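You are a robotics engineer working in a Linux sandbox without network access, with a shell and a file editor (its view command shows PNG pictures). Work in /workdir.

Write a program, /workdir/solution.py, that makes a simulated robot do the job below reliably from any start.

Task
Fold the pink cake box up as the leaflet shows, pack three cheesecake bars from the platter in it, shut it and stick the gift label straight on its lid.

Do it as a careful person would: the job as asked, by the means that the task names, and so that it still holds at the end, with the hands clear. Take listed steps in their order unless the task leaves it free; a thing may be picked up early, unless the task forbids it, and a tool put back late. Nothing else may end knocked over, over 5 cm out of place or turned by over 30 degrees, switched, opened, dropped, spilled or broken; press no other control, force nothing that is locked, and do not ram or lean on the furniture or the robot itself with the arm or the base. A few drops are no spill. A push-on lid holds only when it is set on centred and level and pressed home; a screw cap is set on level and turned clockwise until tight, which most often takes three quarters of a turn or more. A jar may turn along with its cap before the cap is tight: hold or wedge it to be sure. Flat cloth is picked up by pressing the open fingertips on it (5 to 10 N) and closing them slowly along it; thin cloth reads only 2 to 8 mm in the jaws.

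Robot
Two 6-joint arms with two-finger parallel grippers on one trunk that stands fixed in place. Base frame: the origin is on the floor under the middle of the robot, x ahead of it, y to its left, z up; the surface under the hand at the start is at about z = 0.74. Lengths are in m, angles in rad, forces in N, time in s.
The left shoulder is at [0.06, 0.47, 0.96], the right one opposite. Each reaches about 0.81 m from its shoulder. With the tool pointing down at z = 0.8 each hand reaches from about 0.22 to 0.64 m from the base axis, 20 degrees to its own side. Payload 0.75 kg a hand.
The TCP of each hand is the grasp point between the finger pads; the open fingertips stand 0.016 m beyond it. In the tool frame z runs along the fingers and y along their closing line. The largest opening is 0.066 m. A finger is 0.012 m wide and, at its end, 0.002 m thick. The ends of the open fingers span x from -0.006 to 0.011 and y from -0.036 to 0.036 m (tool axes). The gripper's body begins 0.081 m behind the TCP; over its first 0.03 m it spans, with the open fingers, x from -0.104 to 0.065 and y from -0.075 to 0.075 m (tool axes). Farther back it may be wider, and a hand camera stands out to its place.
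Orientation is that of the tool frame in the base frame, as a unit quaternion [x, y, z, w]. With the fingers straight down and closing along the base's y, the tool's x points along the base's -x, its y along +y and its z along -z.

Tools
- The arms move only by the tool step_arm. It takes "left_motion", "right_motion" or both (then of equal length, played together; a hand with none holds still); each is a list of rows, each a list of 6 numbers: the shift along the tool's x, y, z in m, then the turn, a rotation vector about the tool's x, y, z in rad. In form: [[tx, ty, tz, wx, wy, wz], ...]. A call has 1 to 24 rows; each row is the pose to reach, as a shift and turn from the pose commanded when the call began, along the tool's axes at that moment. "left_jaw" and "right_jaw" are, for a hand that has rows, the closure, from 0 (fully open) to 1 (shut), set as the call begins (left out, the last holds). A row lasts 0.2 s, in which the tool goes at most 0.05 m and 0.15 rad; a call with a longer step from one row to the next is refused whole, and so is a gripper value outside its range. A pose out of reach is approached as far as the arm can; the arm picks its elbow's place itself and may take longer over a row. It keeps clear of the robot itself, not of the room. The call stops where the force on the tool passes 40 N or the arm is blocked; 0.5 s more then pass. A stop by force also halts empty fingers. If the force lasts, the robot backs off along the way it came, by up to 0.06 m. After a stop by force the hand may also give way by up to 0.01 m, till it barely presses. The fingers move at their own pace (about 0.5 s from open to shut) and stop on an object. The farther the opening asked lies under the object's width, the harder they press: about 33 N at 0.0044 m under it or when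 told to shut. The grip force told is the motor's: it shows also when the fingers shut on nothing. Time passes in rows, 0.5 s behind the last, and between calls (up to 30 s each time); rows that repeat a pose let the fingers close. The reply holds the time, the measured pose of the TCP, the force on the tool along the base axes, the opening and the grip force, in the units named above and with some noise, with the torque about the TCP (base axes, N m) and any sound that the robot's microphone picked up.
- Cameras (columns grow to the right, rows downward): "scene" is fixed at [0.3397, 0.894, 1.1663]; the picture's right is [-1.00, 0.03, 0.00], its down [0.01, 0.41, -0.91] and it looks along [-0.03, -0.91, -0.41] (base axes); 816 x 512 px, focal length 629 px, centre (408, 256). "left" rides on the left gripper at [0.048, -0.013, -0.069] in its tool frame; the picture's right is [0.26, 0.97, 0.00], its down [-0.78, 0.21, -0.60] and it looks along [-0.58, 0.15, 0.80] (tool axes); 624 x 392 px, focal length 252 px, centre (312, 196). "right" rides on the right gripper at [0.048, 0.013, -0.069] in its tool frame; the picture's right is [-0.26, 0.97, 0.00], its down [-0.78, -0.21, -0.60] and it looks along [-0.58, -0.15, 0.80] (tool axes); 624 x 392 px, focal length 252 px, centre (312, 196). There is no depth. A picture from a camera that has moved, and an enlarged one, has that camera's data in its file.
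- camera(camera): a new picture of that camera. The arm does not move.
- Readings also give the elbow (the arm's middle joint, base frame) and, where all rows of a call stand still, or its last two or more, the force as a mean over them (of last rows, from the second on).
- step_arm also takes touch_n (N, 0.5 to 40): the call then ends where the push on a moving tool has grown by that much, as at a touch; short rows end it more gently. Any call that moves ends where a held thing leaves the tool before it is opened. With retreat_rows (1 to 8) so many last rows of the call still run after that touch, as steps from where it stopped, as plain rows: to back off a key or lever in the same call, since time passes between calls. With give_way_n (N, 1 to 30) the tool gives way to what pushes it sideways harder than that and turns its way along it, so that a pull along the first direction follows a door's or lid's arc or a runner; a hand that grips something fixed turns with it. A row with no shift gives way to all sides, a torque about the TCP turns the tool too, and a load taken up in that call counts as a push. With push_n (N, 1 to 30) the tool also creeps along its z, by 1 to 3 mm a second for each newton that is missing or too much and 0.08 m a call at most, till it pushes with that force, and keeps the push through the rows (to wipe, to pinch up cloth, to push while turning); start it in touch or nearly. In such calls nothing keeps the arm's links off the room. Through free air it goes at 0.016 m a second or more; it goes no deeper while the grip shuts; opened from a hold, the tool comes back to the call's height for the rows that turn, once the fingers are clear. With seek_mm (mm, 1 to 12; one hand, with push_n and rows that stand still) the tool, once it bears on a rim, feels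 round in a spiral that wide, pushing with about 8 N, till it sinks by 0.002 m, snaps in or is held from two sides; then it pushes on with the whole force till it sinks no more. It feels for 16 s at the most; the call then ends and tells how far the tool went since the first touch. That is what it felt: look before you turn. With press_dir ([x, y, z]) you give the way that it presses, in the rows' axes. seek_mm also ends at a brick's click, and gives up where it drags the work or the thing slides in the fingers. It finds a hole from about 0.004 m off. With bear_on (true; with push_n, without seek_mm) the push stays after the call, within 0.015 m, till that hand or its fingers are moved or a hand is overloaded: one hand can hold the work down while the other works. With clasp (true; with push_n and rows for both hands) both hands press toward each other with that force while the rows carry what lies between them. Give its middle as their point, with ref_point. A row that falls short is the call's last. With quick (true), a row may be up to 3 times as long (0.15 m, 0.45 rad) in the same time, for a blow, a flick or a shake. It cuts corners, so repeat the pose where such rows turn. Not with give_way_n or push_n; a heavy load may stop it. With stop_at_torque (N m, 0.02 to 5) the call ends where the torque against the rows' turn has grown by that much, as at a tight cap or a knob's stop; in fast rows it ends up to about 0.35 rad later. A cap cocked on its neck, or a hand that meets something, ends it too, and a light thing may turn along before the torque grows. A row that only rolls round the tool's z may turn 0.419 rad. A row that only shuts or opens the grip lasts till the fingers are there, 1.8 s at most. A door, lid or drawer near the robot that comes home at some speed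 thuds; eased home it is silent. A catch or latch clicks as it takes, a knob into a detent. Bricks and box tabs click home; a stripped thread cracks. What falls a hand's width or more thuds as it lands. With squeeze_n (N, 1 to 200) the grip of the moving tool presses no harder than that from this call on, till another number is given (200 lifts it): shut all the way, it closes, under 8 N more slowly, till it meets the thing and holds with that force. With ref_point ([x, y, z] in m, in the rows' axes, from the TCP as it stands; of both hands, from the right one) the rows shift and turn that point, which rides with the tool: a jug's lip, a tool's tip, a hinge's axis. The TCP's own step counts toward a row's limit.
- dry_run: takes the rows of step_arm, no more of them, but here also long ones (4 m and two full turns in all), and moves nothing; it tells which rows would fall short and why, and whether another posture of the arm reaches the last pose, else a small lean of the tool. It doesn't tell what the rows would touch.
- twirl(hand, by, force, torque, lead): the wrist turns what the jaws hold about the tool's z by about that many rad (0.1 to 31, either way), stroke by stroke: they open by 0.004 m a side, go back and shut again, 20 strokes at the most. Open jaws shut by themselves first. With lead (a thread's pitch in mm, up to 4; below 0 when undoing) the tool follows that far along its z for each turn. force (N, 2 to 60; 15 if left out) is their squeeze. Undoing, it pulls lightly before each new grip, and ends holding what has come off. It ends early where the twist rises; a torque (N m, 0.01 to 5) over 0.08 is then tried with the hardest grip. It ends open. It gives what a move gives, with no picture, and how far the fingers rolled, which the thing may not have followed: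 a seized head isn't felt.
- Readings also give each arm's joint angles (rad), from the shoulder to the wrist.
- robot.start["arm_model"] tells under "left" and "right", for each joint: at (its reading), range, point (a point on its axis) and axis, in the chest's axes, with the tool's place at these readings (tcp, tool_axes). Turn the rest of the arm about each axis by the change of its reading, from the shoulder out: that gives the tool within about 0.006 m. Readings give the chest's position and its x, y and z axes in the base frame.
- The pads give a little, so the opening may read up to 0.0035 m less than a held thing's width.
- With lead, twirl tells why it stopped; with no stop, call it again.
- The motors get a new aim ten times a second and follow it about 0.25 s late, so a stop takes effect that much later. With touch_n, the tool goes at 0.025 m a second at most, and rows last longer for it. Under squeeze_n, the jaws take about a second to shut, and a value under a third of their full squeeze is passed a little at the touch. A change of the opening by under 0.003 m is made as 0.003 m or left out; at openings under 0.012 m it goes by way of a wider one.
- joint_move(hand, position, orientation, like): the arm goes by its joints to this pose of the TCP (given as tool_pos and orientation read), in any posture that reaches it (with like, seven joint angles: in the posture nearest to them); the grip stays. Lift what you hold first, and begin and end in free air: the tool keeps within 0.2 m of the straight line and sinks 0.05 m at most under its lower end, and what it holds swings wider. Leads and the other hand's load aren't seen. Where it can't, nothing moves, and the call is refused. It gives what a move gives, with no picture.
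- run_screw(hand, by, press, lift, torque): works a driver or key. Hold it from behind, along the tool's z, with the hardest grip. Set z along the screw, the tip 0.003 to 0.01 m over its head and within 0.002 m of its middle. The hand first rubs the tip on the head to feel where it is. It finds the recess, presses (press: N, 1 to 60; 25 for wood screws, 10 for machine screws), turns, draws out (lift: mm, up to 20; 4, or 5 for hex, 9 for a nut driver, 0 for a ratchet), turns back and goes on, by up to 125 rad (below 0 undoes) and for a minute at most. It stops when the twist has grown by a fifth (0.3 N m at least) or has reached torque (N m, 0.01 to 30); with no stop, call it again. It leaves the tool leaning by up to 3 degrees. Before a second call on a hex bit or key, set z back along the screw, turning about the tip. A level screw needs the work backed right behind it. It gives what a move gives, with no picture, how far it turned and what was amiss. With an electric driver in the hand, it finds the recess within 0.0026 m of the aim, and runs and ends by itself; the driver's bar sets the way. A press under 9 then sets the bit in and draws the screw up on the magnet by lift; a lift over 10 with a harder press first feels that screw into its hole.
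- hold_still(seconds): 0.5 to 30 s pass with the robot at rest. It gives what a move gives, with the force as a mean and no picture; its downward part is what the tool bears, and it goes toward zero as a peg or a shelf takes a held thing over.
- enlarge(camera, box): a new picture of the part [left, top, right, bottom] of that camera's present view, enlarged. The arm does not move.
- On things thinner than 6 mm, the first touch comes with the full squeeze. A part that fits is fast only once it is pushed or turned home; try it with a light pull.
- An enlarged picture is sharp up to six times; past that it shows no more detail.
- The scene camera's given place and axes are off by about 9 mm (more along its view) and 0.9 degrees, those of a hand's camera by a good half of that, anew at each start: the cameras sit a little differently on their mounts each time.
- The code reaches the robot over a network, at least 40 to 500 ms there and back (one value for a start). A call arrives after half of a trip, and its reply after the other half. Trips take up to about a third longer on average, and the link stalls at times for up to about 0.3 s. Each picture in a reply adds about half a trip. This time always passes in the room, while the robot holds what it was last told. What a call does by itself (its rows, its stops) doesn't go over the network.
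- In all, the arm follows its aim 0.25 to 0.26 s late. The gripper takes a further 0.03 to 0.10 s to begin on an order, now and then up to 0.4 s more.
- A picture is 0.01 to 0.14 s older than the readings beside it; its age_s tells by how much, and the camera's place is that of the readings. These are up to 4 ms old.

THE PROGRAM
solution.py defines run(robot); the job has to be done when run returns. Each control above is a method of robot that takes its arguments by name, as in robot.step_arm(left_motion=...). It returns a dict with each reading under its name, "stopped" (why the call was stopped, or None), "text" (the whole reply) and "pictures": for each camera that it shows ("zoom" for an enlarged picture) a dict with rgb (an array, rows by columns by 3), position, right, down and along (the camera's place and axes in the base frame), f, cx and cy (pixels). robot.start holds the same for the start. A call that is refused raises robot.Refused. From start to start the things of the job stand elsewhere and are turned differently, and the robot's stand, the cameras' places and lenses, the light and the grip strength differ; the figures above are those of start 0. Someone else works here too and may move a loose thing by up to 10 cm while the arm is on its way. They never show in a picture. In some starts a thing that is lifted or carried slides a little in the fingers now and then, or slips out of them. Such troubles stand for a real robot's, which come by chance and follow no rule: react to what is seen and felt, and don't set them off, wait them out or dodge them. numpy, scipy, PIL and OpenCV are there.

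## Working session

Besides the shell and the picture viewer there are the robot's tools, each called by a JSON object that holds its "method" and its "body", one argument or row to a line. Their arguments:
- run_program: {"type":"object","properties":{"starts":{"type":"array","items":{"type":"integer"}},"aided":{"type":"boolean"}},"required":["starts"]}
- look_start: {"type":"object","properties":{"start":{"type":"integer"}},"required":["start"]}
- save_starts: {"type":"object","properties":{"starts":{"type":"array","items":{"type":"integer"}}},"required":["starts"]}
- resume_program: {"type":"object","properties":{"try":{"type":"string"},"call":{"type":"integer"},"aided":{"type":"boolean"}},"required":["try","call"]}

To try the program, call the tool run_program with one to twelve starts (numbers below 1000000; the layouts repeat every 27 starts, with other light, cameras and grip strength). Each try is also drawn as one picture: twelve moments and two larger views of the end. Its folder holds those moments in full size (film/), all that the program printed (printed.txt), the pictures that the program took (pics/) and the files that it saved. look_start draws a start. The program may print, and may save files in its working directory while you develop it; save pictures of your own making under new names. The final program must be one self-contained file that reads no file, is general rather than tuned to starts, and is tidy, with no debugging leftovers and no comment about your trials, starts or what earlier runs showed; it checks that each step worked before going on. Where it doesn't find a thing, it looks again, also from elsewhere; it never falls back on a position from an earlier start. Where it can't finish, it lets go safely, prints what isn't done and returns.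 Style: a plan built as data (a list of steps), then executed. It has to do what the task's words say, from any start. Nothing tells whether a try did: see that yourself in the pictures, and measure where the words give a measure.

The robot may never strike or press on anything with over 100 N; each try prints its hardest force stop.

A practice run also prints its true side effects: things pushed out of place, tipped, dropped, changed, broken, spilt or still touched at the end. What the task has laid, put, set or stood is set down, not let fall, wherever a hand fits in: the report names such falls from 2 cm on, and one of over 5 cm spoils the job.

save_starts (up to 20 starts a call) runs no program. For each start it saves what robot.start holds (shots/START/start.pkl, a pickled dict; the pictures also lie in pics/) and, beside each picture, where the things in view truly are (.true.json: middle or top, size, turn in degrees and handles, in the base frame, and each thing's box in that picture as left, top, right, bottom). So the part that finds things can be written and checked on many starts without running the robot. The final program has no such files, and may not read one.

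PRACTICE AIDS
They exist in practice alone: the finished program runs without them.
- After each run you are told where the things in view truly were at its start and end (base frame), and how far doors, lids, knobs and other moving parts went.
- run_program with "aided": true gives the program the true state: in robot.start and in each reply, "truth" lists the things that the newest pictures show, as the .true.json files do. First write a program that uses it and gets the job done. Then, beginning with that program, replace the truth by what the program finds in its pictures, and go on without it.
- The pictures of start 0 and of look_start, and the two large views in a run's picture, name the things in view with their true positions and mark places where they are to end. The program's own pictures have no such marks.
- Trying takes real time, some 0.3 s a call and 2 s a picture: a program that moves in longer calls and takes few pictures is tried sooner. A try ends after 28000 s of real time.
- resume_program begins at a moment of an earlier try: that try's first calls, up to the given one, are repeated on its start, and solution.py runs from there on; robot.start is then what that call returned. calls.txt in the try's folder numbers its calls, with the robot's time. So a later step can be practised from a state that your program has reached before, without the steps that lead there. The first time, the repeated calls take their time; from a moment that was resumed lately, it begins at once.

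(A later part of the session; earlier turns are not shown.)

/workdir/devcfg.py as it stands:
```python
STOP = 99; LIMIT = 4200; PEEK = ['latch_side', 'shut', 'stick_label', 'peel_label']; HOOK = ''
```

```bash
cd /workdir; cat src/h_job.py
```

```text
class Job(Bench):
    """The skills. Each begins and ends with the hands free; s is -1 for the left side and 1 for the right."""

    def __init__(self, api):
        super().__init__(api)
        self.beyond = dict.fromkeys(SIDE, 0.0)  # how far above a side wall's upper crease its top is pinched, mm
        self.latched = dict.fromkeys(SIDE, 0)  # how often a side wall was pressed home; with a click it counts twice
        self.labelled = False

    def rock(self, arm, hinge, out, length, mount, start, top):
        """Raise a panel from one angle to another: stand one finger on its crease, draw the other against its
        edge, and tip the hand. A panel that is already raised may also ride up that finger."""
        bot, press = self.bot, 22
        upright = self.on(1, (*hinge, CARD), (0, 0), mount)
        out = self.way(*out)
        axis = np.cross(out, UP)

        def tipped(pivot, angle, width=None):
            R = turn(axis * np.radians(angle)) @ upright[:3, :3]
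            return straddle(pose(pivot - R @ TIP, R), out, (width or arm.width / MM) + 2)

        foot = apply(upright, TIP) + (length * cosd(min(start, 30)) - 63) * MM * out
        bot.swing(arm, raised(tipped(foot, -2, 66), 60), jaw=66)
        self.glance(arm)
        bot.settle(arm, raised(tipped(foot, -2, 66), 8))
        bot.go(arm, tipped(foot, -2, 66))
        bot.go(arm, arm.goal, arm.goal, push=-press * UP)
        bot.go(arm, *[arm.goal] * 6, jaw=0 if start < 8 else 38, squeeze_n=12)
        if arm.width < 0.045 and start < 8:
            raise Trouble('the finger slid over the edge of the card')
        pivot, angle = np.r_[apply(straddle(arm.pose, -out, arm.width / MM + 2), TIP)[:2], foot[2]], 0
        for _ in range(4):
            ridden = 0 if start < 8 else np.degrees(np.arccos(min(arm.width / MM / length, cosd(start))))
            more = np.clip(min(top - ridden, 50) - angle, 0, 14)
            if more > 2:
                path = arm.within_reach([tipped(pivot, angle + t * more) for t in np.linspace(0, 1, 4)])
                bot.go(arm, *path, push=-0.7 * press * UP)
                angle += more * (len(path) - 1) / 3
        bot.wait(3)
        bot.go(arm, tipped(pivot, 0.75 * angle), tipped(pivot, 0.5 * angle))
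        bot.go(arm, raised(arm.goal, 3), arm.goal, arm.goal, push=0, jaw=66, squeeze_n=200)
        bot.go(arm, pose(0.06 * (UP + 0.2 * out)) @ arm.goal)

    def rock_front(self):
        self.rock(self.bot.left, (-58, -56.5), (0, -1), 63, (1, 0), self.box.angles['front'], 80)

    def rock_side(self, s):
        self.rock(self.hands(s)[0], (s * 163.2, -10), (s, 0), 61, (0, -1), self.box.angles[f'{SIDE[s]} inner'], 45)

    def flap(self, s, panel, angles, x, y, slant, off=0):
        """A hand that reaches in from the side to pinch a panel at a point, with the box folded to these angles."""
        R = axes((-s * cosd(slant), -sind(slant), 0), (s * sind(slant), -cosd(slant), 0))
        return self.box.folded(angles).frames()[panel] @ pose(np.array([s * x, y, CARD / 2 + off]) * MM - R @ TIP, R)

    def back_ear(self, s, angle, wall, off=0):
        ear = f'{SIDE[s]} back ear'
        return self.flap(s, ear, {ear: angle, 'back': wall}, 107, 92.5, 36, off)

    def seesaw(self):
        """Press the raised front wall down so that the rest of the blank rises, and pinch the left back ear."""
        bot, (left, right), front = self.bot, self.bot.arms, self.box.angles['front']
        tilted = lambda tilt: about(apply(self.box.frame, [0, -56.5 * MM, 0]), self.way(1, 0), tilt)
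        finger = lambda y, z: self.on(1, (30, y, z), (20, 27), (-1, 0))
        y, z, ear = -56.5 - 45 * cosd(front), 45 * sind(front), self.back_ear(-1, 20, 0)
        bot.swing(left, raised(drawn_back(tilted(25) @ ear, 90), 110), True)
        bot.go(left, raised(drawn_back(tilted(25) @ ear, 80), 40), jaw=66)
        bot.swing(right, finger(y - 3, z + 48), jaw=0)
        self.glance(right)
        bot.go(right, finger(y, z + 10))
        bot.go(right, finger(y / 3 - 68, 0.75 * z), finger(-102, 5), step=0.008, push=-6 * UP)
        views = [self.view('left'), self.view('scene')]
        tilt = max(range(50), key=lambda tilt: sum(
            view.overlap(apply(tilted(tilt), self.box.folded({'front': tilt}).edges()[0])) for view in views))
        if tilt < 9:
            raise Trouble('the blank did not rise')
        grip = tilted(max(tilt, 20)) @ ear
        bot.settle(left, drawn_back(grip, 60))
        bot.go(left, grip, step=0.015)
        self.pinch(left)
        bot.go(right, self.on(1, (30, -100, 50), (20, 5), (-1, 0)), self.on(1, (200, -70, 150), (20, 5), (-1, 0)), push=0)

    def fold_back_wall(self):
        """Swing the back wall far over by its ear and press it farther, since it springs back by a third."""
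        bot, (left, right) = self.bot, self.bot.arms
        ear = lambda wall: self.back_ear(-1, np.clip((90 - wall) / 2, -22, 28), wall)
        finger = lambda *tip: self.on(1, tip, (12, 10), (1, 0))
        behind = lambda wall: finger(45, 56.5 + 50 * cosd(wall), 3 + 50 * sind(wall))
        if self.box.angles['back'] < 30:
            self.seesaw()
            bot.go(left, ear(45), step=0.01)
            start = 60
        else:
            start = self.box.angles['back']
            self.take_back_ear(-1)
        bot.go(left, *map(ear, np.linspace(start, 140, 9)), push=-6 * UP, step=0.01)
        bot.swing(right, finger(200, 40, 120), jaw=0)
        bot.go(right, finger(60, 40, 90))
        bot.settle(right, raised(behind(136), 15))
        bot.go(right, behind(136), behind(140))
        bot.go(left, left.goal, left.goal, jaw=36, push=0)
        bot.go(right, behind(147), behind(154), step=0.005, push=-12 * UP)
        bot.wait(6)
        bot.go(right, behind(147), behind(138), step=0.005, push=-3 * UP)
        bot.go(left, *[left.goal] * 5, jaw=0, push=-4 * UP)
        bot.go(right, raised(behind(138), 20), finger(60, 40, 90), finger(220, 0, 140), push=0)
        bot.go(left, ear(130), ear(120), ear(108), self.back_ear(-1, -3, 92), push=-3 * UP)
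        bot.go(left, left.goal, left.goal, jaw=30, push=0)
        bot.go(left, raised(drawn_back(left.goal, 70), 20))

    def take_back_ear(self, s):
        """Come at an ear from the front, where there is room, so that the far finger draws it on; gives its angle."""
        bot, arm, angle = self.bot, self.hands(s)[0], self.box.angles[f'{SIDE[s]} back ear']
        grip = self.back_ear(s, max(angle, 40), self.box.angles['back'])
        astride = self.back_ear(s, max(angle, 40), self.box.angles['back'], min(0, 18 - 51 * sind(40 - angle)))
        bot.swing(arm, raised(drawn_back(astride, 90), 70), True)
        bot.settle(arm, drawn_back(astride, 60), jaw=66 if angle < 30 else 40)
        bot.go(arm, drawn_back(astride, 4), grip, step=0.012)
        bot.go(arm, grip, jaw=24)
        self.pinch(arm)
        return max(angle, 40)

    def turn_ear(self, arm, ear, start, top):
        """Turn a pinched ear so far over that it springs back to square, and open the jaws there."""
        self.bot.go(arm, *arm.within_reach([ear(angle) for angle in (*np.linspace(start, 135, 10), *range(138, top + 1, 3))]))
        self.bot.wait(8)
        self.bot.go(arm, ear(130), ear(120), ear(107), ear(94))
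        self.bot.go(arm, arm.goal, arm.goal, jaw=24)

    def fold_back_ear(self, s):
        bot, (arm, other) = self.bot, self.hands(s)
        ear = lambda angle: self.back_ear(s, angle, 90)
        self.hold(other, self.handle(-s), 22)
        self.turn_ear(arm, ear, self.take_back_ear(s), 144)
        bot.go(arm, raised(drawn_back(ear(88), 30), 20), raised(drawn_back(ear(85), 70), 50))
        self.park(s)
        self.let_go(other, 120)

    def fold_front_wall(self):
        """Push the front wall far over with a fingertip."""
        bot, (left, right) = self.bot, self.bot.arms
        finger = lambda y, z, lean: self.on(1, (35, y, z), (-15, lean), (0, -1))
        arc = lambda angle, radius, lean: finger(-56.5 - radius * cosd(angle), 1 + radius * sind(angle), lean)
        self.hold(right, self.on(1, (145, 0, 3), (18, 0), (1, 0)), 25)
        bot.swing(left, finger(-125, 100, 5), jaw=0)
        bot.go(left, finger(-124, 16, 5))
        bot.go(left, arc(25, 58, 5), arc(40, 52, 0), arc(55, 50, -5), arc(70, 50, -10),
               *[arc(angle, 52, -12) for angle in range(85, 161, 15)], step=0.008, push=-4 * UP)
        bot.wait(12)
        bot.go(left, *[arc(angle, 52, -12) for angle in (130, 110, 90, 70)], arc(65, 60, -10), arc(75, 110, -10), step=0.015, push=0)
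        self.park(-1)
        self.let_go(right, 120)

    def fold_front_ear(self, s):
        """Pinch an ear from above and turn it. At the end the box swivels the other way, which spares the wrist."""
        bot, (arm, other) = self.bot, self.hands(s)
        start = max(self.box.angles[f'{SIDE[s]} front ear'], 0)

        def ear(angle):
            swivel = about(apply(self.handle(-s), TIP), UP, -s * max(0, angle - 120) / 4)
            return swivel @ self.on(s, (90 + 34 * cosd(angle), -57.5 + 34 * sind(angle), 42), (0, 0), (-cosd(angle), -sind(angle)))

        self.hold(other, self.handle(-s), 22)
        bot.swing(arm, raised(ear(start), 58), jaw=36)
        bot.settle(arm, raised(ear(start), 33))
        bot.go(arm, ear(start))
        self.pinch(arm)
        self.turn_ear(arm, ear, start, 150)
        bot.go(arm, raised(ear(90), 68))
        self.park(s)
        self.let_go(other, 120)

    def across(self, s, x, y, z, lean, width=0):
        """A hand whose jaws open across a side wall, with its outer fingertip at a point."""
        return straddle(self.on(s, (x, y, z), lean), self.way(-s, 0), width)

    def hold_floor(self, s):
        self.hold(self.hands(s)[0], self.on(s, (50, -22, 3), (4, 0), (1, 0)), 24, high=110)

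    def crease_side(self, s):
        """Swing a side wall up by its raised end, then pinch it at its top and bend that over."""
        bot, (arm, other) = self.bot, self.hands(s)
        finger = lambda x, z, width: self.across(s, x, -8, z, (0, 0), width)

        def wall(angle, lean, radius=63.1, beyond=None):
            beyond = self.beyond[s] if beyond is None else beyond
            return self.across(s, 93.2 + radius * cosd(angle) + beyond * sind(lean), -8,
                               CARD / 2 + radius * sind(angle) + beyond * cosd(lean), (lean, 0))

        self.hold_floor(-s)
        if self.box.angles[f'{SIDE[s]} outer'] < 25:
            bot.swing(arm, finger(230, 90, 40), jaw=40)
            bot.settle(arm, finger(230, 8, 40))
            bot.go(arm, *[finger(x, z, 40) for x, z in ((219, 9), (211, 22), (199, 34), (183, 42), (170, 42))], step=0.008)
            bot.go(arm, *[finger(166, 42, 0)] * 5, jaw=0, squeeze_n=200)
            bot.go(arm, *[wall(angle, 0, 70, 40) for angle in range(10, 91, 10)], step=0.012)
            bot.wait(3)
            bot.go(arm, wall(70, 10, 70, 40), wall(55, 15, 70, 40))
            bot.go(arm, arm.goal, arm.goal, jaw=56)
        else:  # pinched too low the top stayed straight, too high the next crease bent instead
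            self.beyond[s] += 3 if self.box.angles[f'{SIDE[s]} top'] < 9 else -3
            bot.swing(arm, wall(48, 15, 70, 90), jaw=56)
        bot.settle(arm, wall(48, 15))
        bot.insist(arm, wall(56, 15), wall(68, 15), jaw=20, along=self.way(s * cosd(68), 0) + UP * sind(68), most=4, within=0.7)
        self.pinch(arm)
        bot.go(arm, wall(60, 0), wall(55, -10), wall(45, -20), wall(35, -28), wall(27, -28), step=0.008, push=0)
        bot.wait(4)
        bot.go(arm, wall(36, -22), wall(44, -15))
        bot.go(arm, arm.goal, arm.goal, jaw=30)
        bot.go(arm, wall(44, -15, beyond=80))
        self.park(s)
        self.let_go(other, 110)

    def latch_side(self, s):
        """Roll a side wall over the ears between the jaws, squeeze it, and press its tabs into the floor."""
        bot, (arm, other), inward = self.bot, self.hands(s), self.way(-s, 0)
        finger = lambda x, z, lean, width: self.across(s, x, -22, z, (lean, max(0, 8 - lean / 2)), width)
        self.hold_floor(-s)
        bot.heard = ''
        bot.swing(arm, finger(240, 110, 30, 64), True, jaw=64)
        bot.settle(arm, finger(205, 56, 33, 64))
        bot.go(arm, finger(150, 46, 33, 64), finger(125, 42, 33, 64), step=0.008, push=2 * inward)
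        bot.go(arm, finger(110, 44, 33, 64), step=0.008)
        bot.go(arm, finger(110, 46, 35, 50))
        bot.go(arm, arm.goal, jaw=50)
        for z, lean in ((48, 35), (46, 26), (43, 18), (39, 10)):
            bot.insist(arm, finger(97, z, lean, 50), along=inward, step=0.005)
        for width, z in ((41, 39), (32, 38), (23, 37)):
            bot.go(arm, finger(96, z, 2, width))
            bot.insist(arm, arm.goal, arm.goal, jaw=width, along=inward)
        self.folds.update({f'{SIDE[s]} outer': 51, f'{SIDE[s]} top': 45, f'{SIDE[s]} inner': 58})  # should it spring back
        for z in (28, 40):  # tabs that catch on the floor come free when the fingers rise
            bot.go(arm, arm.goal, finger(95, z, 2, 23), jaw=23, push=0, step=0.005)
            bot.go(arm, finger(90.3, z, 1, 0), jaw=12)
            bot.go(arm, *[arm.goal] * 4, jaw=0)
            if arm.width < 11 * MM:
                break
        self.check_jaws(arm, 6, 11)
        bot.go(arm, arm.goal, arm.goal, jaw=0, squeeze_n=13)
        for z in (18, 10, 2):
            bot.go(arm, finger(90.3, z, 1, 0), step=0.002)
        bot.go(arm, finger(90.3, self.where(arm)[2], 2, 0))
        bot.go(arm, arm.goal, jaw=30, squeeze_n=200)
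        bot.go(arm, raised(arm.goal, 80))
        self.park(s)
        top = self.on(s, (87.5, -8, 67), (3, -8), (1, 0))
        self.hover(arm, top)
        for force in (0, 12, 24):
            bot.go(arm, top, top, push=-force * UP)
        self.let_go(arm, 40)
        self.park(s)
        self.let_go(other, 110)
        self.latched[s] += 1 + ('click' in bot.heard)

    def bars_packed(self):
        """How many bars lie in the box, from the width of the red that the hands' cameras see there."""
        spots = apply(self.box.frame, plane(slice(-84, 85, 2), slice(-54, 55, 2), 28) * MM)
        red = np.max([sample(view.red, view.project(spots)) for view in self.views[1:]], axis=0)
        return round(2 * (red.mean(1) > 0.25).sum() / BAR[1])

    def pack(self, x):
        """Take the nearest bar by its sides and set it down in the box."""
        bot, left = self.bot, self.bot.left
        grip = lambda bar, z: bar @ pose([0, -8 * MM, TABLE + z * MM - bar[2, 3]], axes((0, sind(10), -cosd(10)), (0, 1, 0))) @ pose(-TIP)
        inside = lambda x, y, z: grip(self.box.frame @ pose(np.array([x, y, 0]) * MM), 10 + z)
        check_hold = lambda: self.check_jaws(left, BAR[1] - 6, BAR[1] + 6)

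        def awkwardness(bar):
            q, miss = left.chain.posture(grip(bar, 15))
            return 1000 * miss + 9 * (abs(q[5]) > 2.7) + q[5]

        if x == 0:
            self.make_way()
        bar = min(self.seek_bars(self.box, 3 - self.bars_packed()), key=lambda bar: norm(bar[:2, 3] - self.box.place[:2]))
        bot.swing(left, grip(min((bar @ flat(0, 0, 0, yaw) for yaw in (90, -90)), key=awkwardness), 100), jaw=66)
        bot.settle(left, raised(left.goal, -10))
        bar = self.find_again(left, BAR_PATTERN, bar, 'bar')
        bar = min((bar @ flat(0, 0, 0, yaw) for yaw in (90, -90)), key=lambda bar: norm(grip(bar, 90) - left.goal))
        bot.settle(left, grip(bar, 50))
        bot.go(left, grip(bar, 15), step=0.015)
        bot.go(left, *[left.goal] * 4, jaw=0, squeeze_n=4.5)
        try:
            check_hold()
            bot.go(left, grip(bar, 30), step=0.008)
            check_hold()
            beside = self.box.frame @ pose([-0.27, -0.01, 0])
            roll = np.degrees(left.chain.posture(inside(-270, -10, 45))[0][5] - left.q[5])
            sweep = roll + wrap(yaw_of(beside) - yaw_of(bar) - roll)
            bot.go(left, grip(bar, 55), step=0.015)
            bot.go(left, *[grip(flat(*blend(bar, beside, t)[:3, 3], yaw_of(bar) + t * sweep), 55) for t in np.linspace(0, 1, 7)[1:]])
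            check_hold()
            bot.go(left, inside(-170, -10, 80), step=0.02)
            if self.has_moved(left):
                self.look(sides=(1,))
            bot.settle(left, inside(x, 2, 80), step=0.02)
            bot.settle(left, inside(x, 3, 35), step=0.015)
            bot.go(left, inside(x, 3, 1), step=0.008)
        except (Trouble, bot.api.Refused):
            if left.width > 0.02:
                bot.go(left, raised(left.goal, 12 - (left.tip[2] - TABLE) / MM), step=0.008, touch_n=8)
            raise
        bot.go(left, left.goal, left.goal, jaw=46, squeeze_n=200)
        bot.go(left, inside(x, 3, 30), inside(x, -5, 90), inside(-120, -30, 110), step=0.015)

    def find_again(self, arm, pattern, frame, name):
        """A thing's frame as the hand that is about to take it sees it."""
        for found in find(self.view(arm.name), pattern._replace(least=0.55), frame, 25, range(-10, 11, 5)):
            return found
        raise Trouble(f'the {name} has been moved')

    def make_way(self):
        """Open the jaws between two bars to slide them apart."""
        bot, left = self.bot, self.bot.left
        between = self.on(1, (0, -8, 12), (0, -10))
        self.hover(left, raised(between, 18), 100)
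        bot.go(left, between, step=0.008)
        for width in (15, 26, 36):
            bot.go(left, left.goal, left.goal, jaw=width)
        bot.go(left, raised(between, 85), self.on(1, (-120, -35, 120), (0, -10)))

    def fold_tuck(self):
        bot, (left, right) = self.bot, self.bot.arms
        tuck = lambda angle: self.flap(1, 'tuck', {'tuck': angle}, 60, 264, 20)
        start = self.box.angles['tuck']
        self.hold(left, self.handle(-1), 22)
        bot.swing(right, drawn_back(tuck(start), 90), True, jaw=40)
        bot.settle(right, drawn_back(tuck(start), 50))
        bot.go(right, tuck(start), step=0.015)
        self.pinch(right)
        bot.go(right, *map(tuck, np.linspace(start, 120, 9)))
        bot.go(right, tuck(100), tuck(80), tuck(72))
        bot.go(right, right.goal, jaw=30)
        bot.go(right, drawn_back(tuck(72), 90))
        self.park(1)
        self.let_go(left, 40)

    def fold_wing(self, s):
        """A wing has to be turned some way before it can be squeezed against the lid."""
        (self.turn_wing if self.box.angles[f'{SIDE[s]} wing'] < 42 else self.squeeze_wing)(s)

    def turn_wing(self, s):
        bot, (arm, other), name = self.bot, self.hands(s), f'{SIDE[s]} wing'
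        wing = lambda angle: self.flap(s, name, {name: angle}, 115, 182, 20)
        start = self.box.angles[name]
        self.hold(other, self.handle(-s), 24)
        bot.swing(arm, drawn_back(wing(0), 90), True, jaw=40)
        bot.settle(arm, drawn_back(wing(start), 45))
        bot.go(arm, wing(start), step=0.015)
        self.pinch(arm)
        bot.go(arm, *map(wing, np.linspace(start, 108, 7)))
        bot.wait(5)
        bot.go(arm, wing(85), wing(63))
        bot.go(arm, arm.goal, jaw=30)
        bot.go(arm, drawn_back(wing(63), 50), drawn_back(wing(35), 70))
        self.park(s)
        self.let_go(other, 40)

    def squeeze_wing(self, s):
        """With the front wall clamped, push the wing on with one finger and squeeze it toward the other, behind the lid."""
        bot, (arm, other), inward = self.bot, self.hands(s), self.way(-s, 0)
        clamp = lambda x, y, z: self.on(-s, (x, y, z), (10, 0), (1, 0))
        astride = lambda x, width, behind: self.flap(s, 'lid', {}, x, 180, 22, width / 2 - behind)
        bot.swing(other, clamp(70, -85, 100), jaw=30)
        self.glance(other)
        bot.settle(other, clamp(35, -56.5, 78))
        bot.go(other, clamp(35, -56.5, 42), step=0.015)
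        self.pinch(other)
        bot.go(other, other.goal, push=-24 * UP)
        bot.swing(arm, astride(190, 37, 12), True, jaw=37)
        bot.settle(arm, astride(150, 37, 12))
        bot.go(arm, astride(110, 37, 12), astride(82, 37, 12), step=0.01, push=3 * inward)
        bot.insist(arm, astride(66, 37, 12), along=inward, step=0.01, within=2)
        bot.insist(arm, astride(52, 37, 10), along=inward, step=0.01, within=2)
        bot.go(arm, *[astride(50, 22, 3)] * 6, jaw=0, squeeze_n=9, push=0)
        bot.go(arm, astride(50, 30, 4), jaw=30, squeeze_n=200)
        bot.go(arm, astride(56, 40, 5), jaw=42)
        bot.go(arm, astride(70, 44, 5), astride(100, 44, 5), astride(150, 44, 5), step=0.008)
        self.park(s)
        bot.go(other, other.goal, push=0)
        bot.go(other, other.goal, jaw=30)
        bot.go(other, clamp(35, -56.5, 76), clamp(70, -85, 100))

    def shut(self):
        """Bend the tuck with one finger, lower the lid with both between the jaws, and press it home."""
        bot, (left, right), backward = self.bot, self.bot.arms, self.way(0, 1)
        finger = lambda y, z, lean: self.on(1, (35, y, z), (15, lean), (-1, 0))
        start, bent = self.box.angles['lid'], self.box.angles['tuck']
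        steep = np.clip(start, 0, 35)

        def on_tuck(lid, tuck, width):
            frame = Box(0, 0, 0, {'back': 90, 'lid': lid, 'tuck': tuck}).frames()['tuck']
            return straddle(finger(*(apply(frame, [0, 264 * MM, 0]) - TABLE * UP)[1:] / MM, -max(steep, lid - 35)), backward, width)

        self.hold(left, self.handle(-1), 18)
        bot.swing(right, raised(on_tuck(start, bent, 52), 40), jaw=52)
        bot.settle(right, raised(on_tuck(start, bent, 52), 18))
        start = min(start, 45)
        bot.go(right, on_tuck(start, max(bent, 90), 52), on_tuck(start, 117, 52), step=0.008, push=-5 * UP)
        for lid, tuck, width in ((8, 122, 42), (16, 128, 35), (24, 135, 30)):
            bot.go(right, on_tuck(max(lid, start), tuck, width), jaw=width, step=0.006, push=-2 * backward - 4 * UP)
        for lid in (35, 45, 55, 65, 73):
            bot.go(right, on_tuck(max(lid, start), 135, 30), step=0.006, push=-backward - 2 * UP)
        _, y, z = apply(inv(self.box.frame) @ straddle(right.pose, backward, 30), TIP) / MM
        for drop, lean, width in ((2, -26, 39), (4, -15, 52), (5, 0, 60)):
            bot.go(right, straddle(finger(y, z - drop, lean), -backward, width), jaw=width, push=-4 * UP)
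        bot.go(right, finger(-42, 66, 0), step=0.005)
        bot.go(right, right.goal, right.goal, push=-12 * UP)
        self.let_go(right, 50)
        self.park(1)
        self.let_go(left)

    def peel_label(self):
        """Pinch the end of the label that stands out from its feeder, and peel it off."""
        bot, right = self.bot, self.bot.right
        label = self.seek_label()
        down = np.interp(label[0, 3], (0.29, 0.325), (60, 45))  # steeper where the robot's own stand is near
        bot.swing(right, raised(drawn_back(on_label(label, -33, 0, down), 50), 50), jaw=28)
        bot.settle(right, drawn_back(on_label(label, -33, 0, down), 70))
        label = self.find_again(right, LABEL_PATTERN, label, 'label')
        bot.settle(right, drawn_back(on_label(label, -33, 0, down), 25))
        bot.settle(right, on_label(label, -33, 0, down), step=0.01)
        bot.go(right, *[right.goal] * 4, jaw=0, squeeze_n=200)
        bot.go(right, on_label(label, -31, 15, down - 5), on_label(label, -28, 35, down - 15), on_label(label, -28, 65, down - 15), step=0.005)
        bot.go(right, on_label(label, -28, 100, down - 15), step=0.01)

    def label_over_lid(self, frames):
        """The label as the left hand sees it from above, in the plane of one of these frames, or None."""
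        self.bot.swing(self.bot.left, self.on(1, (-30, 20, 190), (-30, 0), (-1, 0)), jaw=66)
        view = self.view('left')
        found = [peak for frame in frames for peak in peaks(view, LABEL_PATTERN, frame, 20, range(-20, 21, 2), 1)[:1]]
        return max(found, key=lambda peak: peak[0])[1] if found else None

    def stick_label(self):
        """Lay the label on the lid, far end first, hold it down while the right hand lets go, and dab it on."""
        bot, (left, right) = self.bot, self.bot.arms
        self.peel_label()
        self.checked = True
        goal = self.box.frame @ pose(np.array([20, 0, 66]) * MM)
        bot.go(right, on_label(goal, -25, 100, 25), step=0.02)
        bot.settle(right, on_label(goal, -22, 60, 25))
        hanging = lambda droop: goal @ pose([0, -0.022, 0.06], turn([-np.radians(droop), 0, 0])) @ pose([0, 0.033, 0])
        self.label_over_lid([hanging(droop) for droop in range(20, 51, 6)])
        bot.go(right, on_label(goal, -22, 38, 25), on_label(goal, -27, 22, 28), on_label(goal, -30, 9, 35), step=0.004)
        self.hold(left, self.on(1, (15, 20, 68), (-30, 0), (-1, 0)), 10)
        bot.go(right, right.goal, right.goal, jaw=12)
        bot.go(right, on_label(goal, -45, 6, 35), on_label(goal, -62, 6, 35), step=0.004, push=self.way(0, -3))
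        bot.go(right, on_label(goal, -62, 60, 40), push=0)
        self.park(1)
        self.let_go(left, 12)
        for y in (37, 7, -7, -22, -37):
            spot = self.on(1, (20, y, 66), (-10, 0), (-1, 0))
            bot.go(left, raised(spot, 12), spot, step=0.008)
            bot.go(left, spot, push=-6 * UP)
            bot.go(left, raised(spot, 12), push=0)
        bot.go(left, raised(left.goal, 70))
        label = self.label_over_lid([goal])
        self.labelled = label is not None and abs(yaw_of(inv(goal) @ label)) < 10
```

```bash
cd /workdir; cat src/g_bench.py src/i_plan.py src/dev.py
```

```text
AHEAD = flat(0, 0, TABLE, -90)  # a frame like the box's, with x to the robot's right and y ahead of it
PARK = (250, 295, 230), (27, -2), (-1, 0)
VIEWPOINTS = [PARK, ((330, 380, 330), (25, 0), (-1, 0)), ((230, 260, 340), (10, -10), (-1, 1))]
LOOKOUTS = [((y, 430, 360), (0, 0), (-1, 0)) for y in (450, 540, 630, 360)] + [((450, x, 360), (0, -10), (-0.5, 1)) for x in (260, 400)]
SURVEY = [((300, 290, 260), (0, -12), (0, 1)), ((160, 360, 280), (6, -38), (-0.3, 1)), ((160, 290, 150), (10, -25), (-0.8, 1)),
          ((240, 330, 160), (40, 0), (-1, 0)), ((220, 460, 180), (12, 10), (-1, -0.7)), ((140, 500, 190), (8, 12), (-0.2, -1)), PARK]
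SIDE = {-1: 'left', 1: 'right'}


def hand_pose(frame, s, tip, lean=(0, 0), mount=(0, -1)):
    """A hand with its fingertips at a point (mm), its back leaning toward x and y (degrees) and the mount of its
    camera pointing a way. With s = -1 all is mirrored to the left."""
    mirror = np.array([s, 1, 1])
    R = axes(-mirror * (*np.tan(np.radians(lean)), 1), -mirror * (*mount, 0))
    return frame @ pose(mirror * tip * MM - R @ TIP, R)


def straddle(T, way, width):
    """An open hand with one fingertip where the shut hand has both, and the other one toward a side."""
    return pose(T[:3, 1] * np.sign(T[:3, 1] @ way) * width / 2 * MM) @ T


def on_label(label, y, z, down):
    """A hand that reaches along a label to a point (mm) on or over its middle line, pointing down by an angle."""
    return label @ pose(np.array([0, y, z]) * MM, axes((0, cosd(down), -sind(down)), (1, 0, 0))) @ pose(-TIP)


def raised(T, height):
    return pose(UP * height * MM) @ T


def drawn_back(T, distance):
    return T @ pose([0, 0, -distance * MM])


class Bench:
    """The robot with what it has seen of the box and the room: looking, holding and dragging."""

    def __init__(self, api):
        self.bot = Robot(api)
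        self.cameras = {'scene': Camera('scene'), **{arm.name: Camera(arm.name, arm) for arm in self.bot.arms}}
        self.room = Room()
        self.box, self.views, self.checked = None, [], False
        self.folds = {}  # the angle at which each crease was left

    def hands(self, s):
        """The arm on one side, and the other one."""
        return self.bot.arms[::-s]

    def way(self, x, y):
        return self.box.frame[:3, :3] @ (x, y, 0)

    def on(self, s, *place):
        return hand_pose(self.box.frame, s, *place)

    def where(self, arm, local=TIP):
        """A point of the hand in the box's frame, in mm."""
        return apply(inv(self.box.frame) @ arm.pose, local) / MM

    def view(self, name):
        camera = self.cameras[name]
        return View(camera, self.bot.api.camera(camera=name)['pictures'][name], camera.arm and camera.arm.q)

    def park(self, *sides, place=PARK):
        for s in sides or (1, -1):
            arm, goal = self.hands(s)[0], hand_pose(AHEAD, s, *place)
            if np.abs(arm.goal - goal).max() > 0.01 or arm.width < 0.06:
                self.bot.swing(arm, goal, jaw=66)

    def withdraw(self):
        """Let go of the card and draw back whichever hand is near it, one that holds it down last."""
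        for arm in sorted(self.bot.arms, key=lambda arm: -arm.push[2]):
            self.bot.anchor(arm)
            arm.rest()
            try:
                if arm.tip[2] < TABLE + 0.215:
                    self.bot.go(arm, *[arm.goal] * 3, jaw=66 * (arm.width > MM), squeeze_n=200)
                    self.bot.go(arm, raised(drawn_back(arm.goal, 55), 15), step=0.015)
                    self.bot.go(arm, raised(arm.goal, max(0, 130 - (arm.tip[2] - TABLE) / MM)))
            except (Trouble, self.bot.api.Refused) as trouble:
                print(f'drawing back: {trouble}')

    def survey(self):
        """Look at the blank from all round, to learn the errors of arms and cameras, and at what stands near it."""
        self.withdraw()
        views = []
        for place in SURVEY:
            self.bot.move({self.hands(s)[0]: [hand_pose(AHEAD, s, *place)] for s in SIDE}, dict.fromkeys(self.bot.arms, 0), 0.04)
            views += [self.view(name) for name in SIDE.values()]
        views.append(self.view('scene'))
        box, _, share = calibrate(views[::-1])
        for arm in self.bot.arms:
            arm.goal = arm.chain.fk(arm.q_goal + arm.offset)
        if share < 0.85:
            raise Trouble('the pictures do not agree on the blank')
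        foot = find_leaflet(views)
        if foot is None:
            raise Trouble('the leaflet is not in sight')
        self.room.note_leaflet(foot)
        self.seek_bars(box, 3)
        self.seek_label()
        self.box = box

    def seek_bars(self, box, count):
        """The bars outside the box, seen from as many lookouts as it takes."""
        bars = []
        for place in LOOKOUTS:
            self.bot.swing(self.bot.left, hand_pose(AHEAD, -1, *place), jaw=0)
            bars += [bar for bar in find_bars(self.view('left')) if not near(bar, bars) and not near(bar, [box.frame], 0.09)]
            if len(bars) >= count:
                break
        if not bars:
            raise Trouble('no bar is in sight')
        self.room.note_bars(bars)
        return bars

    def seek_label(self):
        for place in LOOKOUTS:
            self.bot.swing(self.bot.right, hand_pose(AHEAD, 1, *place), jaw=66)
            for label in find_label(self.view('right')):
                self.room.note_label(label)
                return label
        raise Trouble('the label is not in sight')

    def look(self, expected={}, watched=(), likely=True, sides=()):
        """Park the hands and fit the box to all three pictures, with the expected folds or the former ones.
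        Where the pictures can hardly tell those apart, it counts whether the expected ones are likely."""
        guesses = [Box(*self.box.place, {**self.folds, **folds}) for folds in [expected, {}][:1 + bool(expected)]]
        far = [(x, y, yaw) for x in (-0.07, 0, 0.07) for y in (-0.07, 0, 0.07) for yaw in (-25, 0, 25)]
        for place in VIEWPOINTS:
            self.park(*sides, place=place)
            self.views = [self.view(name) for name in self.cameras]
            for shifts, enough in (([(0, 0, 0)], 0.7), (far, 0.55)):
                results = [measure(guess, self.views, watched, shifts) for guess in guesses]
                best = np.argmax([result[0] for result in results] + np.array([12 if likely else -12, 0])[:len(results)])
                _, box, share = results[best]
                if share > enough:
                    self.box, self.checked = box, False
                    self.folds = {**guesses[best].angles, **{name: box.angles[name] for name in watched}}
                    return
        raise Trouble('the box does not look as it should')

    def has_moved(self, arm):
        """Whether the box has left its place, as a hand and the scene camera see it."""
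        box = climb(self.box, [self.view(arm.name), self.view('scene')], (20, 8))[1]
        return norm((box.place - self.box.place) * LEVER) > 0.018

    def glance(self, arm):
        """Make sure, just before it is first touched, that the box is where it was."""
        if not self.checked:
            self.checked = True
            if self.has_moved(arm):
                raise Trouble('the box has been moved')

    def hover(self, arm, spot, high=90):
        """Bring the shut fingertips from above to just over a spot."""
        height = (apply(spot, TIP)[2] - TABLE) / MM
        self.bot.swing(arm, raised(spot, max(high - height, 45)), jaw=0)
        self.glance(arm)
        self.bot.settle(arm, raised(spot, 12))

    def hold(self, arm, spot, force, high=90):
        """Press the shut fingertips on a spot, and keep them there."""
        bot = self.bot
        self.hover(arm, spot, high)
        bot.go(arm, raised(spot, 2))
        bot.go(arm, arm.goal, arm.goal, push=-force * UP)
        if abs(arm.force[2] - force) > 3:
            bot.go(arm, arm.goal, push=arm.push + np.clip(arm.force[2] - force, -8, 8) * UP)
        if apply(spot, TIP)[2] < TABLE + 0.005:
            self.note_height(arm, CARD)

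    def note_height(self, arm, height):
        """Correct an arm's reading of its height while its fingertips press on a surface at a known one (mm)."""
        error = TABLE + height * MM - arm.tip[2]
        if abs(error) < 0.005 and arm.force[2] > 5:
            arm.lift += error

    def let_go(self, arm, rise=80):
        self.bot.go(arm, arm.goal, push=0)
        self.bot.go(arm, raised(arm.goal, rise))

    def handle(self, s):
        """Where a hand holds one side of the box down once the back wall is up."""
        if self.folds.get(f'{SIDE[s]} outer', 0) < 20:
            return self.on(s, (145, -25, 3), (0, -10), (1, 0))
        if self.folds.get('lid', 0) > 83:
            return self.on(s, (66, -15, 66), (20, 0), (1, 0))
        if self.folds.get(f'{SIDE[s]} outer', 0) > 78:
            return self.on(s, (87, -20, 68), (35, 0), (1, 0))
        return self.on(s, (50, -22, 3), (4, 0), (1, 0))

    def bring(self, need):
        """Drag the box with both hands till it stands as a step needs it."""
        for _ in range(8):
            goal = self.room.station(self.box, need)
            if goal is None:
                return
            route = self.room.route(self.box, goal)
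            if self.box.angles['back'] < 30:
                spots, count = self.room.grips(self.box, route)
                if count < 2:
                    raise Trouble('the hands find no hold on the blank')
                tips = [apply(inv(AHEAD) @ self.box.frame, np.r_[spot[:2], 3] * MM) / MM for spot in spots]
                self.drag([hand_pose(AHEAD, 1, tip, (0, 0), (0, 1)) for tip in tips], route[:count])
            else:
                self.drag([self.handle(s) for s in SIDE], route)
            self.look()
        raise Trouble('the box does not get to its place')

    def drag(self, spots, route, force=9):
        bot = self.bot
        for arm, spot in zip(bot.arms, spots):
            self.hold(arm, spot, force)
        grips = {arm: apply(inv(route[0]) @ arm.goal, TIP) for arm in bot.arms}
        for first in range(1, len(route), 2):
            paths = {}
            for arm, grip in grips.items():
                ways = [apply(frame, grip) - apply(arm.goal, TIP) for frame in route[first:first + 2]]
                paths[arm] = [pose(way) @ arm.goal for way in ways]
                arm.push = 0.5 * force * ways[-1] / max(norm(ways[-1]), 0.005) + UP * (arm.push[2] + 0.5 * (arm.force[2] - force))
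            bot.move(paths, step=0.008)
        for arm in bot.arms:
            arm.push = np.zeros(3)
        for rise in (10, 70):
            bot.move({arm: [raised(arm.goal, rise)] for arm in bot.arms})
        self.box = Box(*route[-1][:2, 3], yaw_of(route[-1]), self.box.angles)

    def pinch(self, arm):
        """Shut the jaws on the card."""
        self.bot.go(arm, *[arm.goal] * 5, jaw=0, squeeze_n=200)
        self.check_jaws(arm, 0.8, 5)

    def check_jaws(self, arm, least, most):
        """Make sure by the jaws' opening (mm) that they hold what they should."""
        if not least < arm.width / MM < most:
            raise Trouble(f'the {arm.name} hand has no proper hold: its jaws read {arm.width / MM:.1f} mm')


# Where a step wants the box: at best, and from and to (x, y, yaw); and points near it (mm) that the hands pass.
Need = namedtuple('Need', 'best low high hands')
FRONT_FREE = Need((0.365, 0.05, -95), (0.32, 0.035, -124), (0.372, 0.08, -88), [(-32, -188, 80), (-84, -188, 80), (141, -92, 40)])
SIDE_FREE = {s: Need((0.36, 0, -90), (0.315, -0.05, -96), (0.38, 0.04, -84), [(s * 262, -35, 40), (s * 262, 15, 40), (s * 275, -35, 80), (s * 275, 15, 80), (s * 215, 70, 80)]) for s in SIDE}
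SEESAW = Need((0.35, 0.035, -90), (0.325, -0.04, -92), (0.365, 0.04, -80), [(-200, 100, 40), (-240, 60, 40), (-250, 150, 60)])
BESIDE = {s: [(s * 245, 8, 40), (s * 235, -55, 40), (s * 282, -25, 65), (s * 255, -75, 65), (s * 225, 75, 75)] for s in SIDE}
LEFT_EAR = Need((0.348, 0.035, -92), (0.34, 0.03, -95), (0.356, 0.06, -90), BESIDE[-1])
RIGHT_EAR = Need((0.348, 0, -90), (0.34, -0.05, -90), (0.356, 0.02, -86), BESIDE[1])
UPRIGHT = Need((0.348, 0, -90), (0.336, -0.03, -92), (0.364, 0.03, -88), [(0, 0, 0)])
FRONT_EARS = {s: UPRIGHT._replace(low=(0.336, -0.03, -91 - s), high=(0.364, 0.03, -89 - s)) for s in SIDE}
SHUT = Need((0.41, 0.02, -90), (0.39, 0.012, -95), (0.42, 0.05, -85), [(0, 0, 0)])

# A step: its skill and where that wants the box, the angles that it should leave the creases at, the least angles
# that will do, and any other test of its result.
Step = namedtuple('Step', 'title skill args need folds least test', defaults=({}, {}, lambda job: True))


def side_steps(s, n):
    return [Step(f'crease the {n} wall', Job.crease_side, (s,), UPRIGHT._replace(hands=SIDE_FREE[s].hands),
                 {f'{n} outer': 43, f'{n} top': 42, f'{n} inner': 22}, {f'{n} outer': 30, f'{n} top': 30}),
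            Step(f'latch the {n} wall', Job.latch_side, (s,), UPRIGHT,
                 {f'{n} {part}': 90 for part in ('outer', 'top', 'inner', 'front ear', 'back ear')}, {f'{n} outer': 80},
                 lambda job: job.latched[s] >= 2)]


PLAN = [
    Step('find the blank', Job.survey, (), None, test=lambda job: job.box is not None),
    Step('raise the front wall', Job.rock_front, (), FRONT_FREE, {'front': 27}, {'front': 18}),
    Step('raise the front wall more', Job.rock_front, (), FRONT_FREE, {'front': 46}, {'front': 38}),
    *[Step(f'raise the {n} end', Job.rock_side, (s,), SIDE_FREE[s], {f'{n} inner': 22}, {f'{n} inner': 15}) for s, n in SIDE.items()],
    Step('fold the back wall', Job.fold_back_wall, (), SEESAW, {'back': 89, 'left back ear': -10, 'right back ear': -20}, {'back': 80}),
    Step('fold the left back ear', Job.fold_back_ear, (-1,), LEFT_EAR, {'left back ear': 85}, {'left back ear': 70, 'lid': -45}),
    Step('fold the right back ear', Job.fold_back_ear, (1,), RIGHT_EAR, {'right back ear': 83}, {'right back ear': 65, 'lid': -45}),
    Step('fold the front wall', Job.fold_front_wall, (), UPRIGHT, {'front': 89, 'left front ear': -16, 'right front ear': -16}, {'front': 78}),
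    *[Step(f'fold the {n} front ear', Job.fold_front_ear, (s,), FRONT_EARS[s], {f'{n} front ear': 86}, {f'{n} front ear': 68})
      for s, n in SIDE.items()],
    *side_steps(-1, 'left'),
    *side_steps(1, 'right'),
    Step('pack the first bar', Job.pack, (-28,), UPRIGHT, test=lambda job: job.bars_packed() >= 1),
    Step('pack the second bar', Job.pack, (28,), UPRIGHT, test=lambda job: job.bars_packed() >= 2),
    Step('pack the third bar', Job.pack, (0,), UPRIGHT, test=lambda job: job.bars_packed() >= 3),
    Step('fold the tuck', Job.fold_tuck, (), UPRIGHT, {'tuck': 59}, {'tuck': 45}),
    *[Step(f'turn the {n} wing', Job.fold_wing, (s,), UPRIGHT, {f'{n} wing': 54}, {f'{n} wing': 42}) for s, n in SIDE.items()],
    *[Step(f'fold the {n} wing', Job.fold_wing, (s,), UPRIGHT, {f'{n} wing': 83}, {f'{n} wing': 70}) for s, n in SIDE.items()],
    Step('shut the lid', Job.shut, (), UPRIGHT, {'lid': 90, 'tuck': 90, 'left wing': 90, 'right wing': 90}, {'lid': 84}),
    Step('stick the label on', Job.stick_label, (), SHUT, test=lambda job: job.labelled),
]
TRIES = 3


def is_done(job, step):
    return step.test(job) and all(job.box.angles[name] >= angle for name, angle in step.least.items())


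def carry_out(job, step):
    """Try a step till its result is seen."""
    for _ in range(TRIES):
        if is_done(job, step):
            return
        try:
            if step.need:
                job.bring(step.need)
            step.skill(job, *step.args)
            smooth = True
        except (Trouble, job.bot.api.Refused) as trouble:
            print(f'{step.title}: {trouble}')
            job.withdraw()
            smooth = False
        if job.box:
            job.look(step.folds, step.least, smooth)
    if not is_done(job, step):
        raise Trouble(f'it did not work in {TRIES} tries')


def run(robot):
    job = Job(robot)
    for number, step in enumerate(PLAN):
        try:
            carry_out(job, step)
        except (Trouble, robot.Refused) as trouble:
            job.withdraw()
            print(f'{step.title}: {trouble}\nNot done:', ', '.join(step.title for step in PLAN[number:]))
            return
    print('The box is folded, packed, shut and labelled.')

# ---------------- dev harness
import pickle, os, glob, sys, time, traceback
np.set_printoptions(suppress=True, legacy='1.25', linewidth=200)
exec(open('/workdir/devcfg.py').read())
TR = {}; THINGS = {}; N = [0]; LOG = open('log.txt', 'w', buffering=1)
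def log(*a): print(*a, file=LOG)
def both(*a): print(*a)
def tname(n): return n[14:].replace(' wall top', ' top').replace(' wall', '').replace(' lid wing', ' wing').replace(' flap', '')
def soak(r):
    t = r.get('truth')
    if t is None: return
    t = t['things'] if isinstance(t, dict) else t
    THINGS['bars'] = [x for x in t if x['name'] == 'cheesecake bar'] or THINGS.get('bars')
    for x in t:
        THINGS[x['name']] = x
        if 'now' in x and x['name'].startswith('pink'): TR[tname(x['name'])] = x['now']
def where():
    f = sys._getframe(2); names = []
    while f and len(names) < 2:
        if f.f_code.co_name not in ('go', 'swing', 'settle', 'move', 'insist', 'aim', 'anchor', 'play', 'wait', '<lambda>', '<listcomp>', 'view', 'g'): names.append(f'{f.f_code.co_name}:{f.f_lineno}')
        f = f.f_back
    return '<'.join(names)
class Proxy:
    def __init__(s, r): s._r = r; s.start = r.start; s.Refused = r.Refused; soak(r.start); s.job = None; s.time = 0; s.pending = None
    def __getattr__(s, k):
        f = getattr(s._r, k)
        def g(**kw):
            N[0] += 1; r = f(**kw); soak(r); s.__dict__['last'] = r
            if 'time_s' in r: s.__dict__['time'] = r['time_s']
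            m = [l[:200] for l in r.get('text', '').split('\n') if l.strip() and not re.match('(left_|right_|chest |time_s|truth|picture|Picture|scene|left:|right:|left joints allow|right joints allow)', l)]
            j = s.job; o = ''
            if j and j.box and k in ('step_arm', 'hold_still'):
                for a in j.bot.arms:
                    if a.name + '_motion' in kw or k == 'hold_still' and a.push.any():
                        a.read(r); o += f' {a.name[0].upper()}{j.where(a).round(1)} F{(a.force @ j.box.frame[:3, :3]).round().astype(int)} w{a.width / MM:.1f}'
            log(f'  {N[0]} {k[:4]} {where()}{o}', *(m[:3] if k != 'camera' else [kw['camera']]))
            if PEEK and k in ('step_arm', 'hold_still') and any(p in where() for p in PEEK):
                N[0] += 1; soak(s._r.camera(camera='scene')); log('      ', state(1))
            return r
        return g
SHORT = lambda k: ''.join(w[0] for w in k.split()).upper() if k != 'lid' else 'lid'
def state(d=0):
    b = THINGS.get('pink cake box')
    return ' '.join(f'{SHORT(k)}={TR[k]:.{d}f}' for k in CREASES if abs(TR.get(k, 0)) > 1.5) + (f" | {b['centre'][0]:.3f} {b['centre'][1]:.3f} {b['yaw']:.0f} tilt {b['tilt']}" if b else '')
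def versus(box):
    b = THINGS.get('pink cake box')
    if not b: return ' '.join(f'{SHORT(k)}={v:.0f}' for k, v in box.angles.items() if abs(v) > 4) + f' | {box.place.round(3)}'
    d = (box.place - [*b['centre'][:2], b['yaw']]) * [1000, 1000, 1]; d[2] = wrap(d[2])
    return f'err {d.round(1)} ' + ' '.join(f'{SHORT(k)}{box.angles[k] - TR[k]:+.0f}' for k in CREASES if k in TR and abs(box.angles[k] - TR[k]) > 4)
LAST = {}
_measure = measure
def measure(*a, **k):
    r = _measure(*a, **k); LAST.setdefault('m', []).append('%.0f/%.2f' % (r[0], r[2])); return r
def spy(cls, name, after):
    f = getattr(cls, name)
    def g(self, *a, **k):
        t = time.process_time()
        try: r = None; r = f(self, *a, **k); return r
        finally: after(self, r, time.process_time() - t, *a)
    setattr(cls, name, g)
def saw(job, r, t, *a):
    log(f'LOOK {N[0]} {" ".join(LAST.pop("m", []))} cpu {t:.1f}', versus(job.box), '||', state())
    pickle.dump((job.box.place, job.box.angles, job.folds, a, dict(TR), THINGS.get('pink cake box'), {n: (c.errors(), c.white) for n, c in job.cameras.items()}, [a.q for a in job.bot.arms]), open(f'look{N[0]:04d}.pkl', 'wb'))
spy(Bench, 'look', saw)
spy(Bench, 'seek_label', lambda job, r, t: log('LABEL', r is not None and (r[:2, 3].round(3), round(yaw_of(r), 1)), [THINGS.get('gift label', {}).get(k) for k in ('centre', 'yaw')]))
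spy(Bench, 'seek_bars', lambda job, r, t, *a: log('BARS', r and [(b[:2, 3].round(3), round(yaw_of(b))) for b in r], [(b['centre'], b['yaw']) for b in THINGS.get('bars') or []]))
def overlid(job, r, t, *a):
    l = THINGS.get('gift label', {}); b = THINGS.get('pink cake box', {})
    log('OVERLID', r is not None and (r[:3, 3].round(4), round(yaw_of(r), 1)), [l.get(k) for k in ('centre', 'yaw', 'tilt')], 'box', job.box.place.round(4), b.get('centre'), b.get('yaw'))
spy(Job, 'label_over_lid', overlid)
spy(Job, 'find_again', lambda job, r, t, *a: log('AGAIN', r is not None and (r[:3, 3].round(4), round(yaw_of(r), 1)), a[2][:3, 3].round(4), round(yaw_of(a[2]), 1)))
spy(Bench, 'note_height', lambda job, r, t, *a: log('LIFT', a[0].name, round(a[0].lift / MM, 1)))
spy(Room, 'note_leaflet', lambda room, r, t, f: log('LEAFLET', f[0, 3].round(3), round(yaw_of(f))))
spy(Room, 'station', lambda room, r, t, *a: r is not None and log('STATION', a[0].place.round(3), '->', r.round(3)))
spy(Room, 'grips', lambda room, r, t, *a: log('GRIPS', r[0][:, :2].round().tolist(), r[1], 'of', len(a[1])))
def key(r): return '/workdir/ck/%.2f_%.4f_%.4f.pkl' % (r['time_s'], r['left_tool_pos'][0], r['right_tool_pos'][0])
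class Pick(pickle.Pickler):
    def persistent_id(s, o):
        if isinstance(o, Proxy): return 'api'
        if isinstance(o, View): return 'view'
        if isinstance(o, type) and globals().get(o.__name__) is o and o.__module__ == Job.__module__: return 'class ' + o.__name__
def checkpoint(job, i):
    api = job.bot.api; job.bot.wait(0.5)
    Pick(open(key(api.last), 'wb')).dump((i, N[0], job, THINGS, TR))
    log(f'== call {N[0]} t={api.time:.0f} next {i}:{PLAN[i].title if i < len(PLAN) else "end"} | {state()}')
_print = print
def print(*a, **k):
    _print(*a, **k)
    if 'file' not in k: _print('PRINT', *a, file=LOG)
def run(robot):
    try: run_(robot)
    except Exception: log(traceback.format_exc()); print('CRASH', traceback.format_exc().strip().split(chr(10))[-1])
def run_(robot):
    api = Proxy(robot); first = 0; t0 = time.time()
    if robot.start['time_s'] > 0.2:
        num = lambda f: np.array(list(map(float, os.path.basename(f)[:-4].split('_'))))
        c = min(glob.glob('/workdir/ck/*.pkl'), key=lambda f: np.abs(num(f) - num(key(robot.start))) @ (1, 1000, 1000))
        class U(pickle.Unpickler):
            def persistent_load(s, k): return api if k == 'api' else None if k == 'view' else globals()[k[6:]]
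        first, N[0], job, th, tr = U(open(c, 'rb')).load(); log('resume', c, key(robot.start))
        THINGS.update(th); TR.update(tr); soak(robot.start); api.job = job
        for a in job.bot.arms: a.read(robot.start); a.__dict__.setdefault('anchored', True)
        job.look(); exec(HOOK, globals(), {'job': job})
    else:
        job = api.job = Job(api)
    for i, step in enumerate(PLAN):
        if i < first: continue
        if i > first: checkpoint(job, i)
        if i >= STOP or time.time() - t0 > LIMIT:
            exec(globals().get('AFTER', ''), globals(), {'job': job}); break
        try: carry_out(job, step)
        except (Trouble, robot.Refused) as e: both('FAILED', i, step.title, e); job.withdraw(); break
    else: i = len(PLAN); checkpoint(job, i)
    both(f'END step {i} t={api.time:.0f} real {time.time() - t0:.0f} |', state())
```

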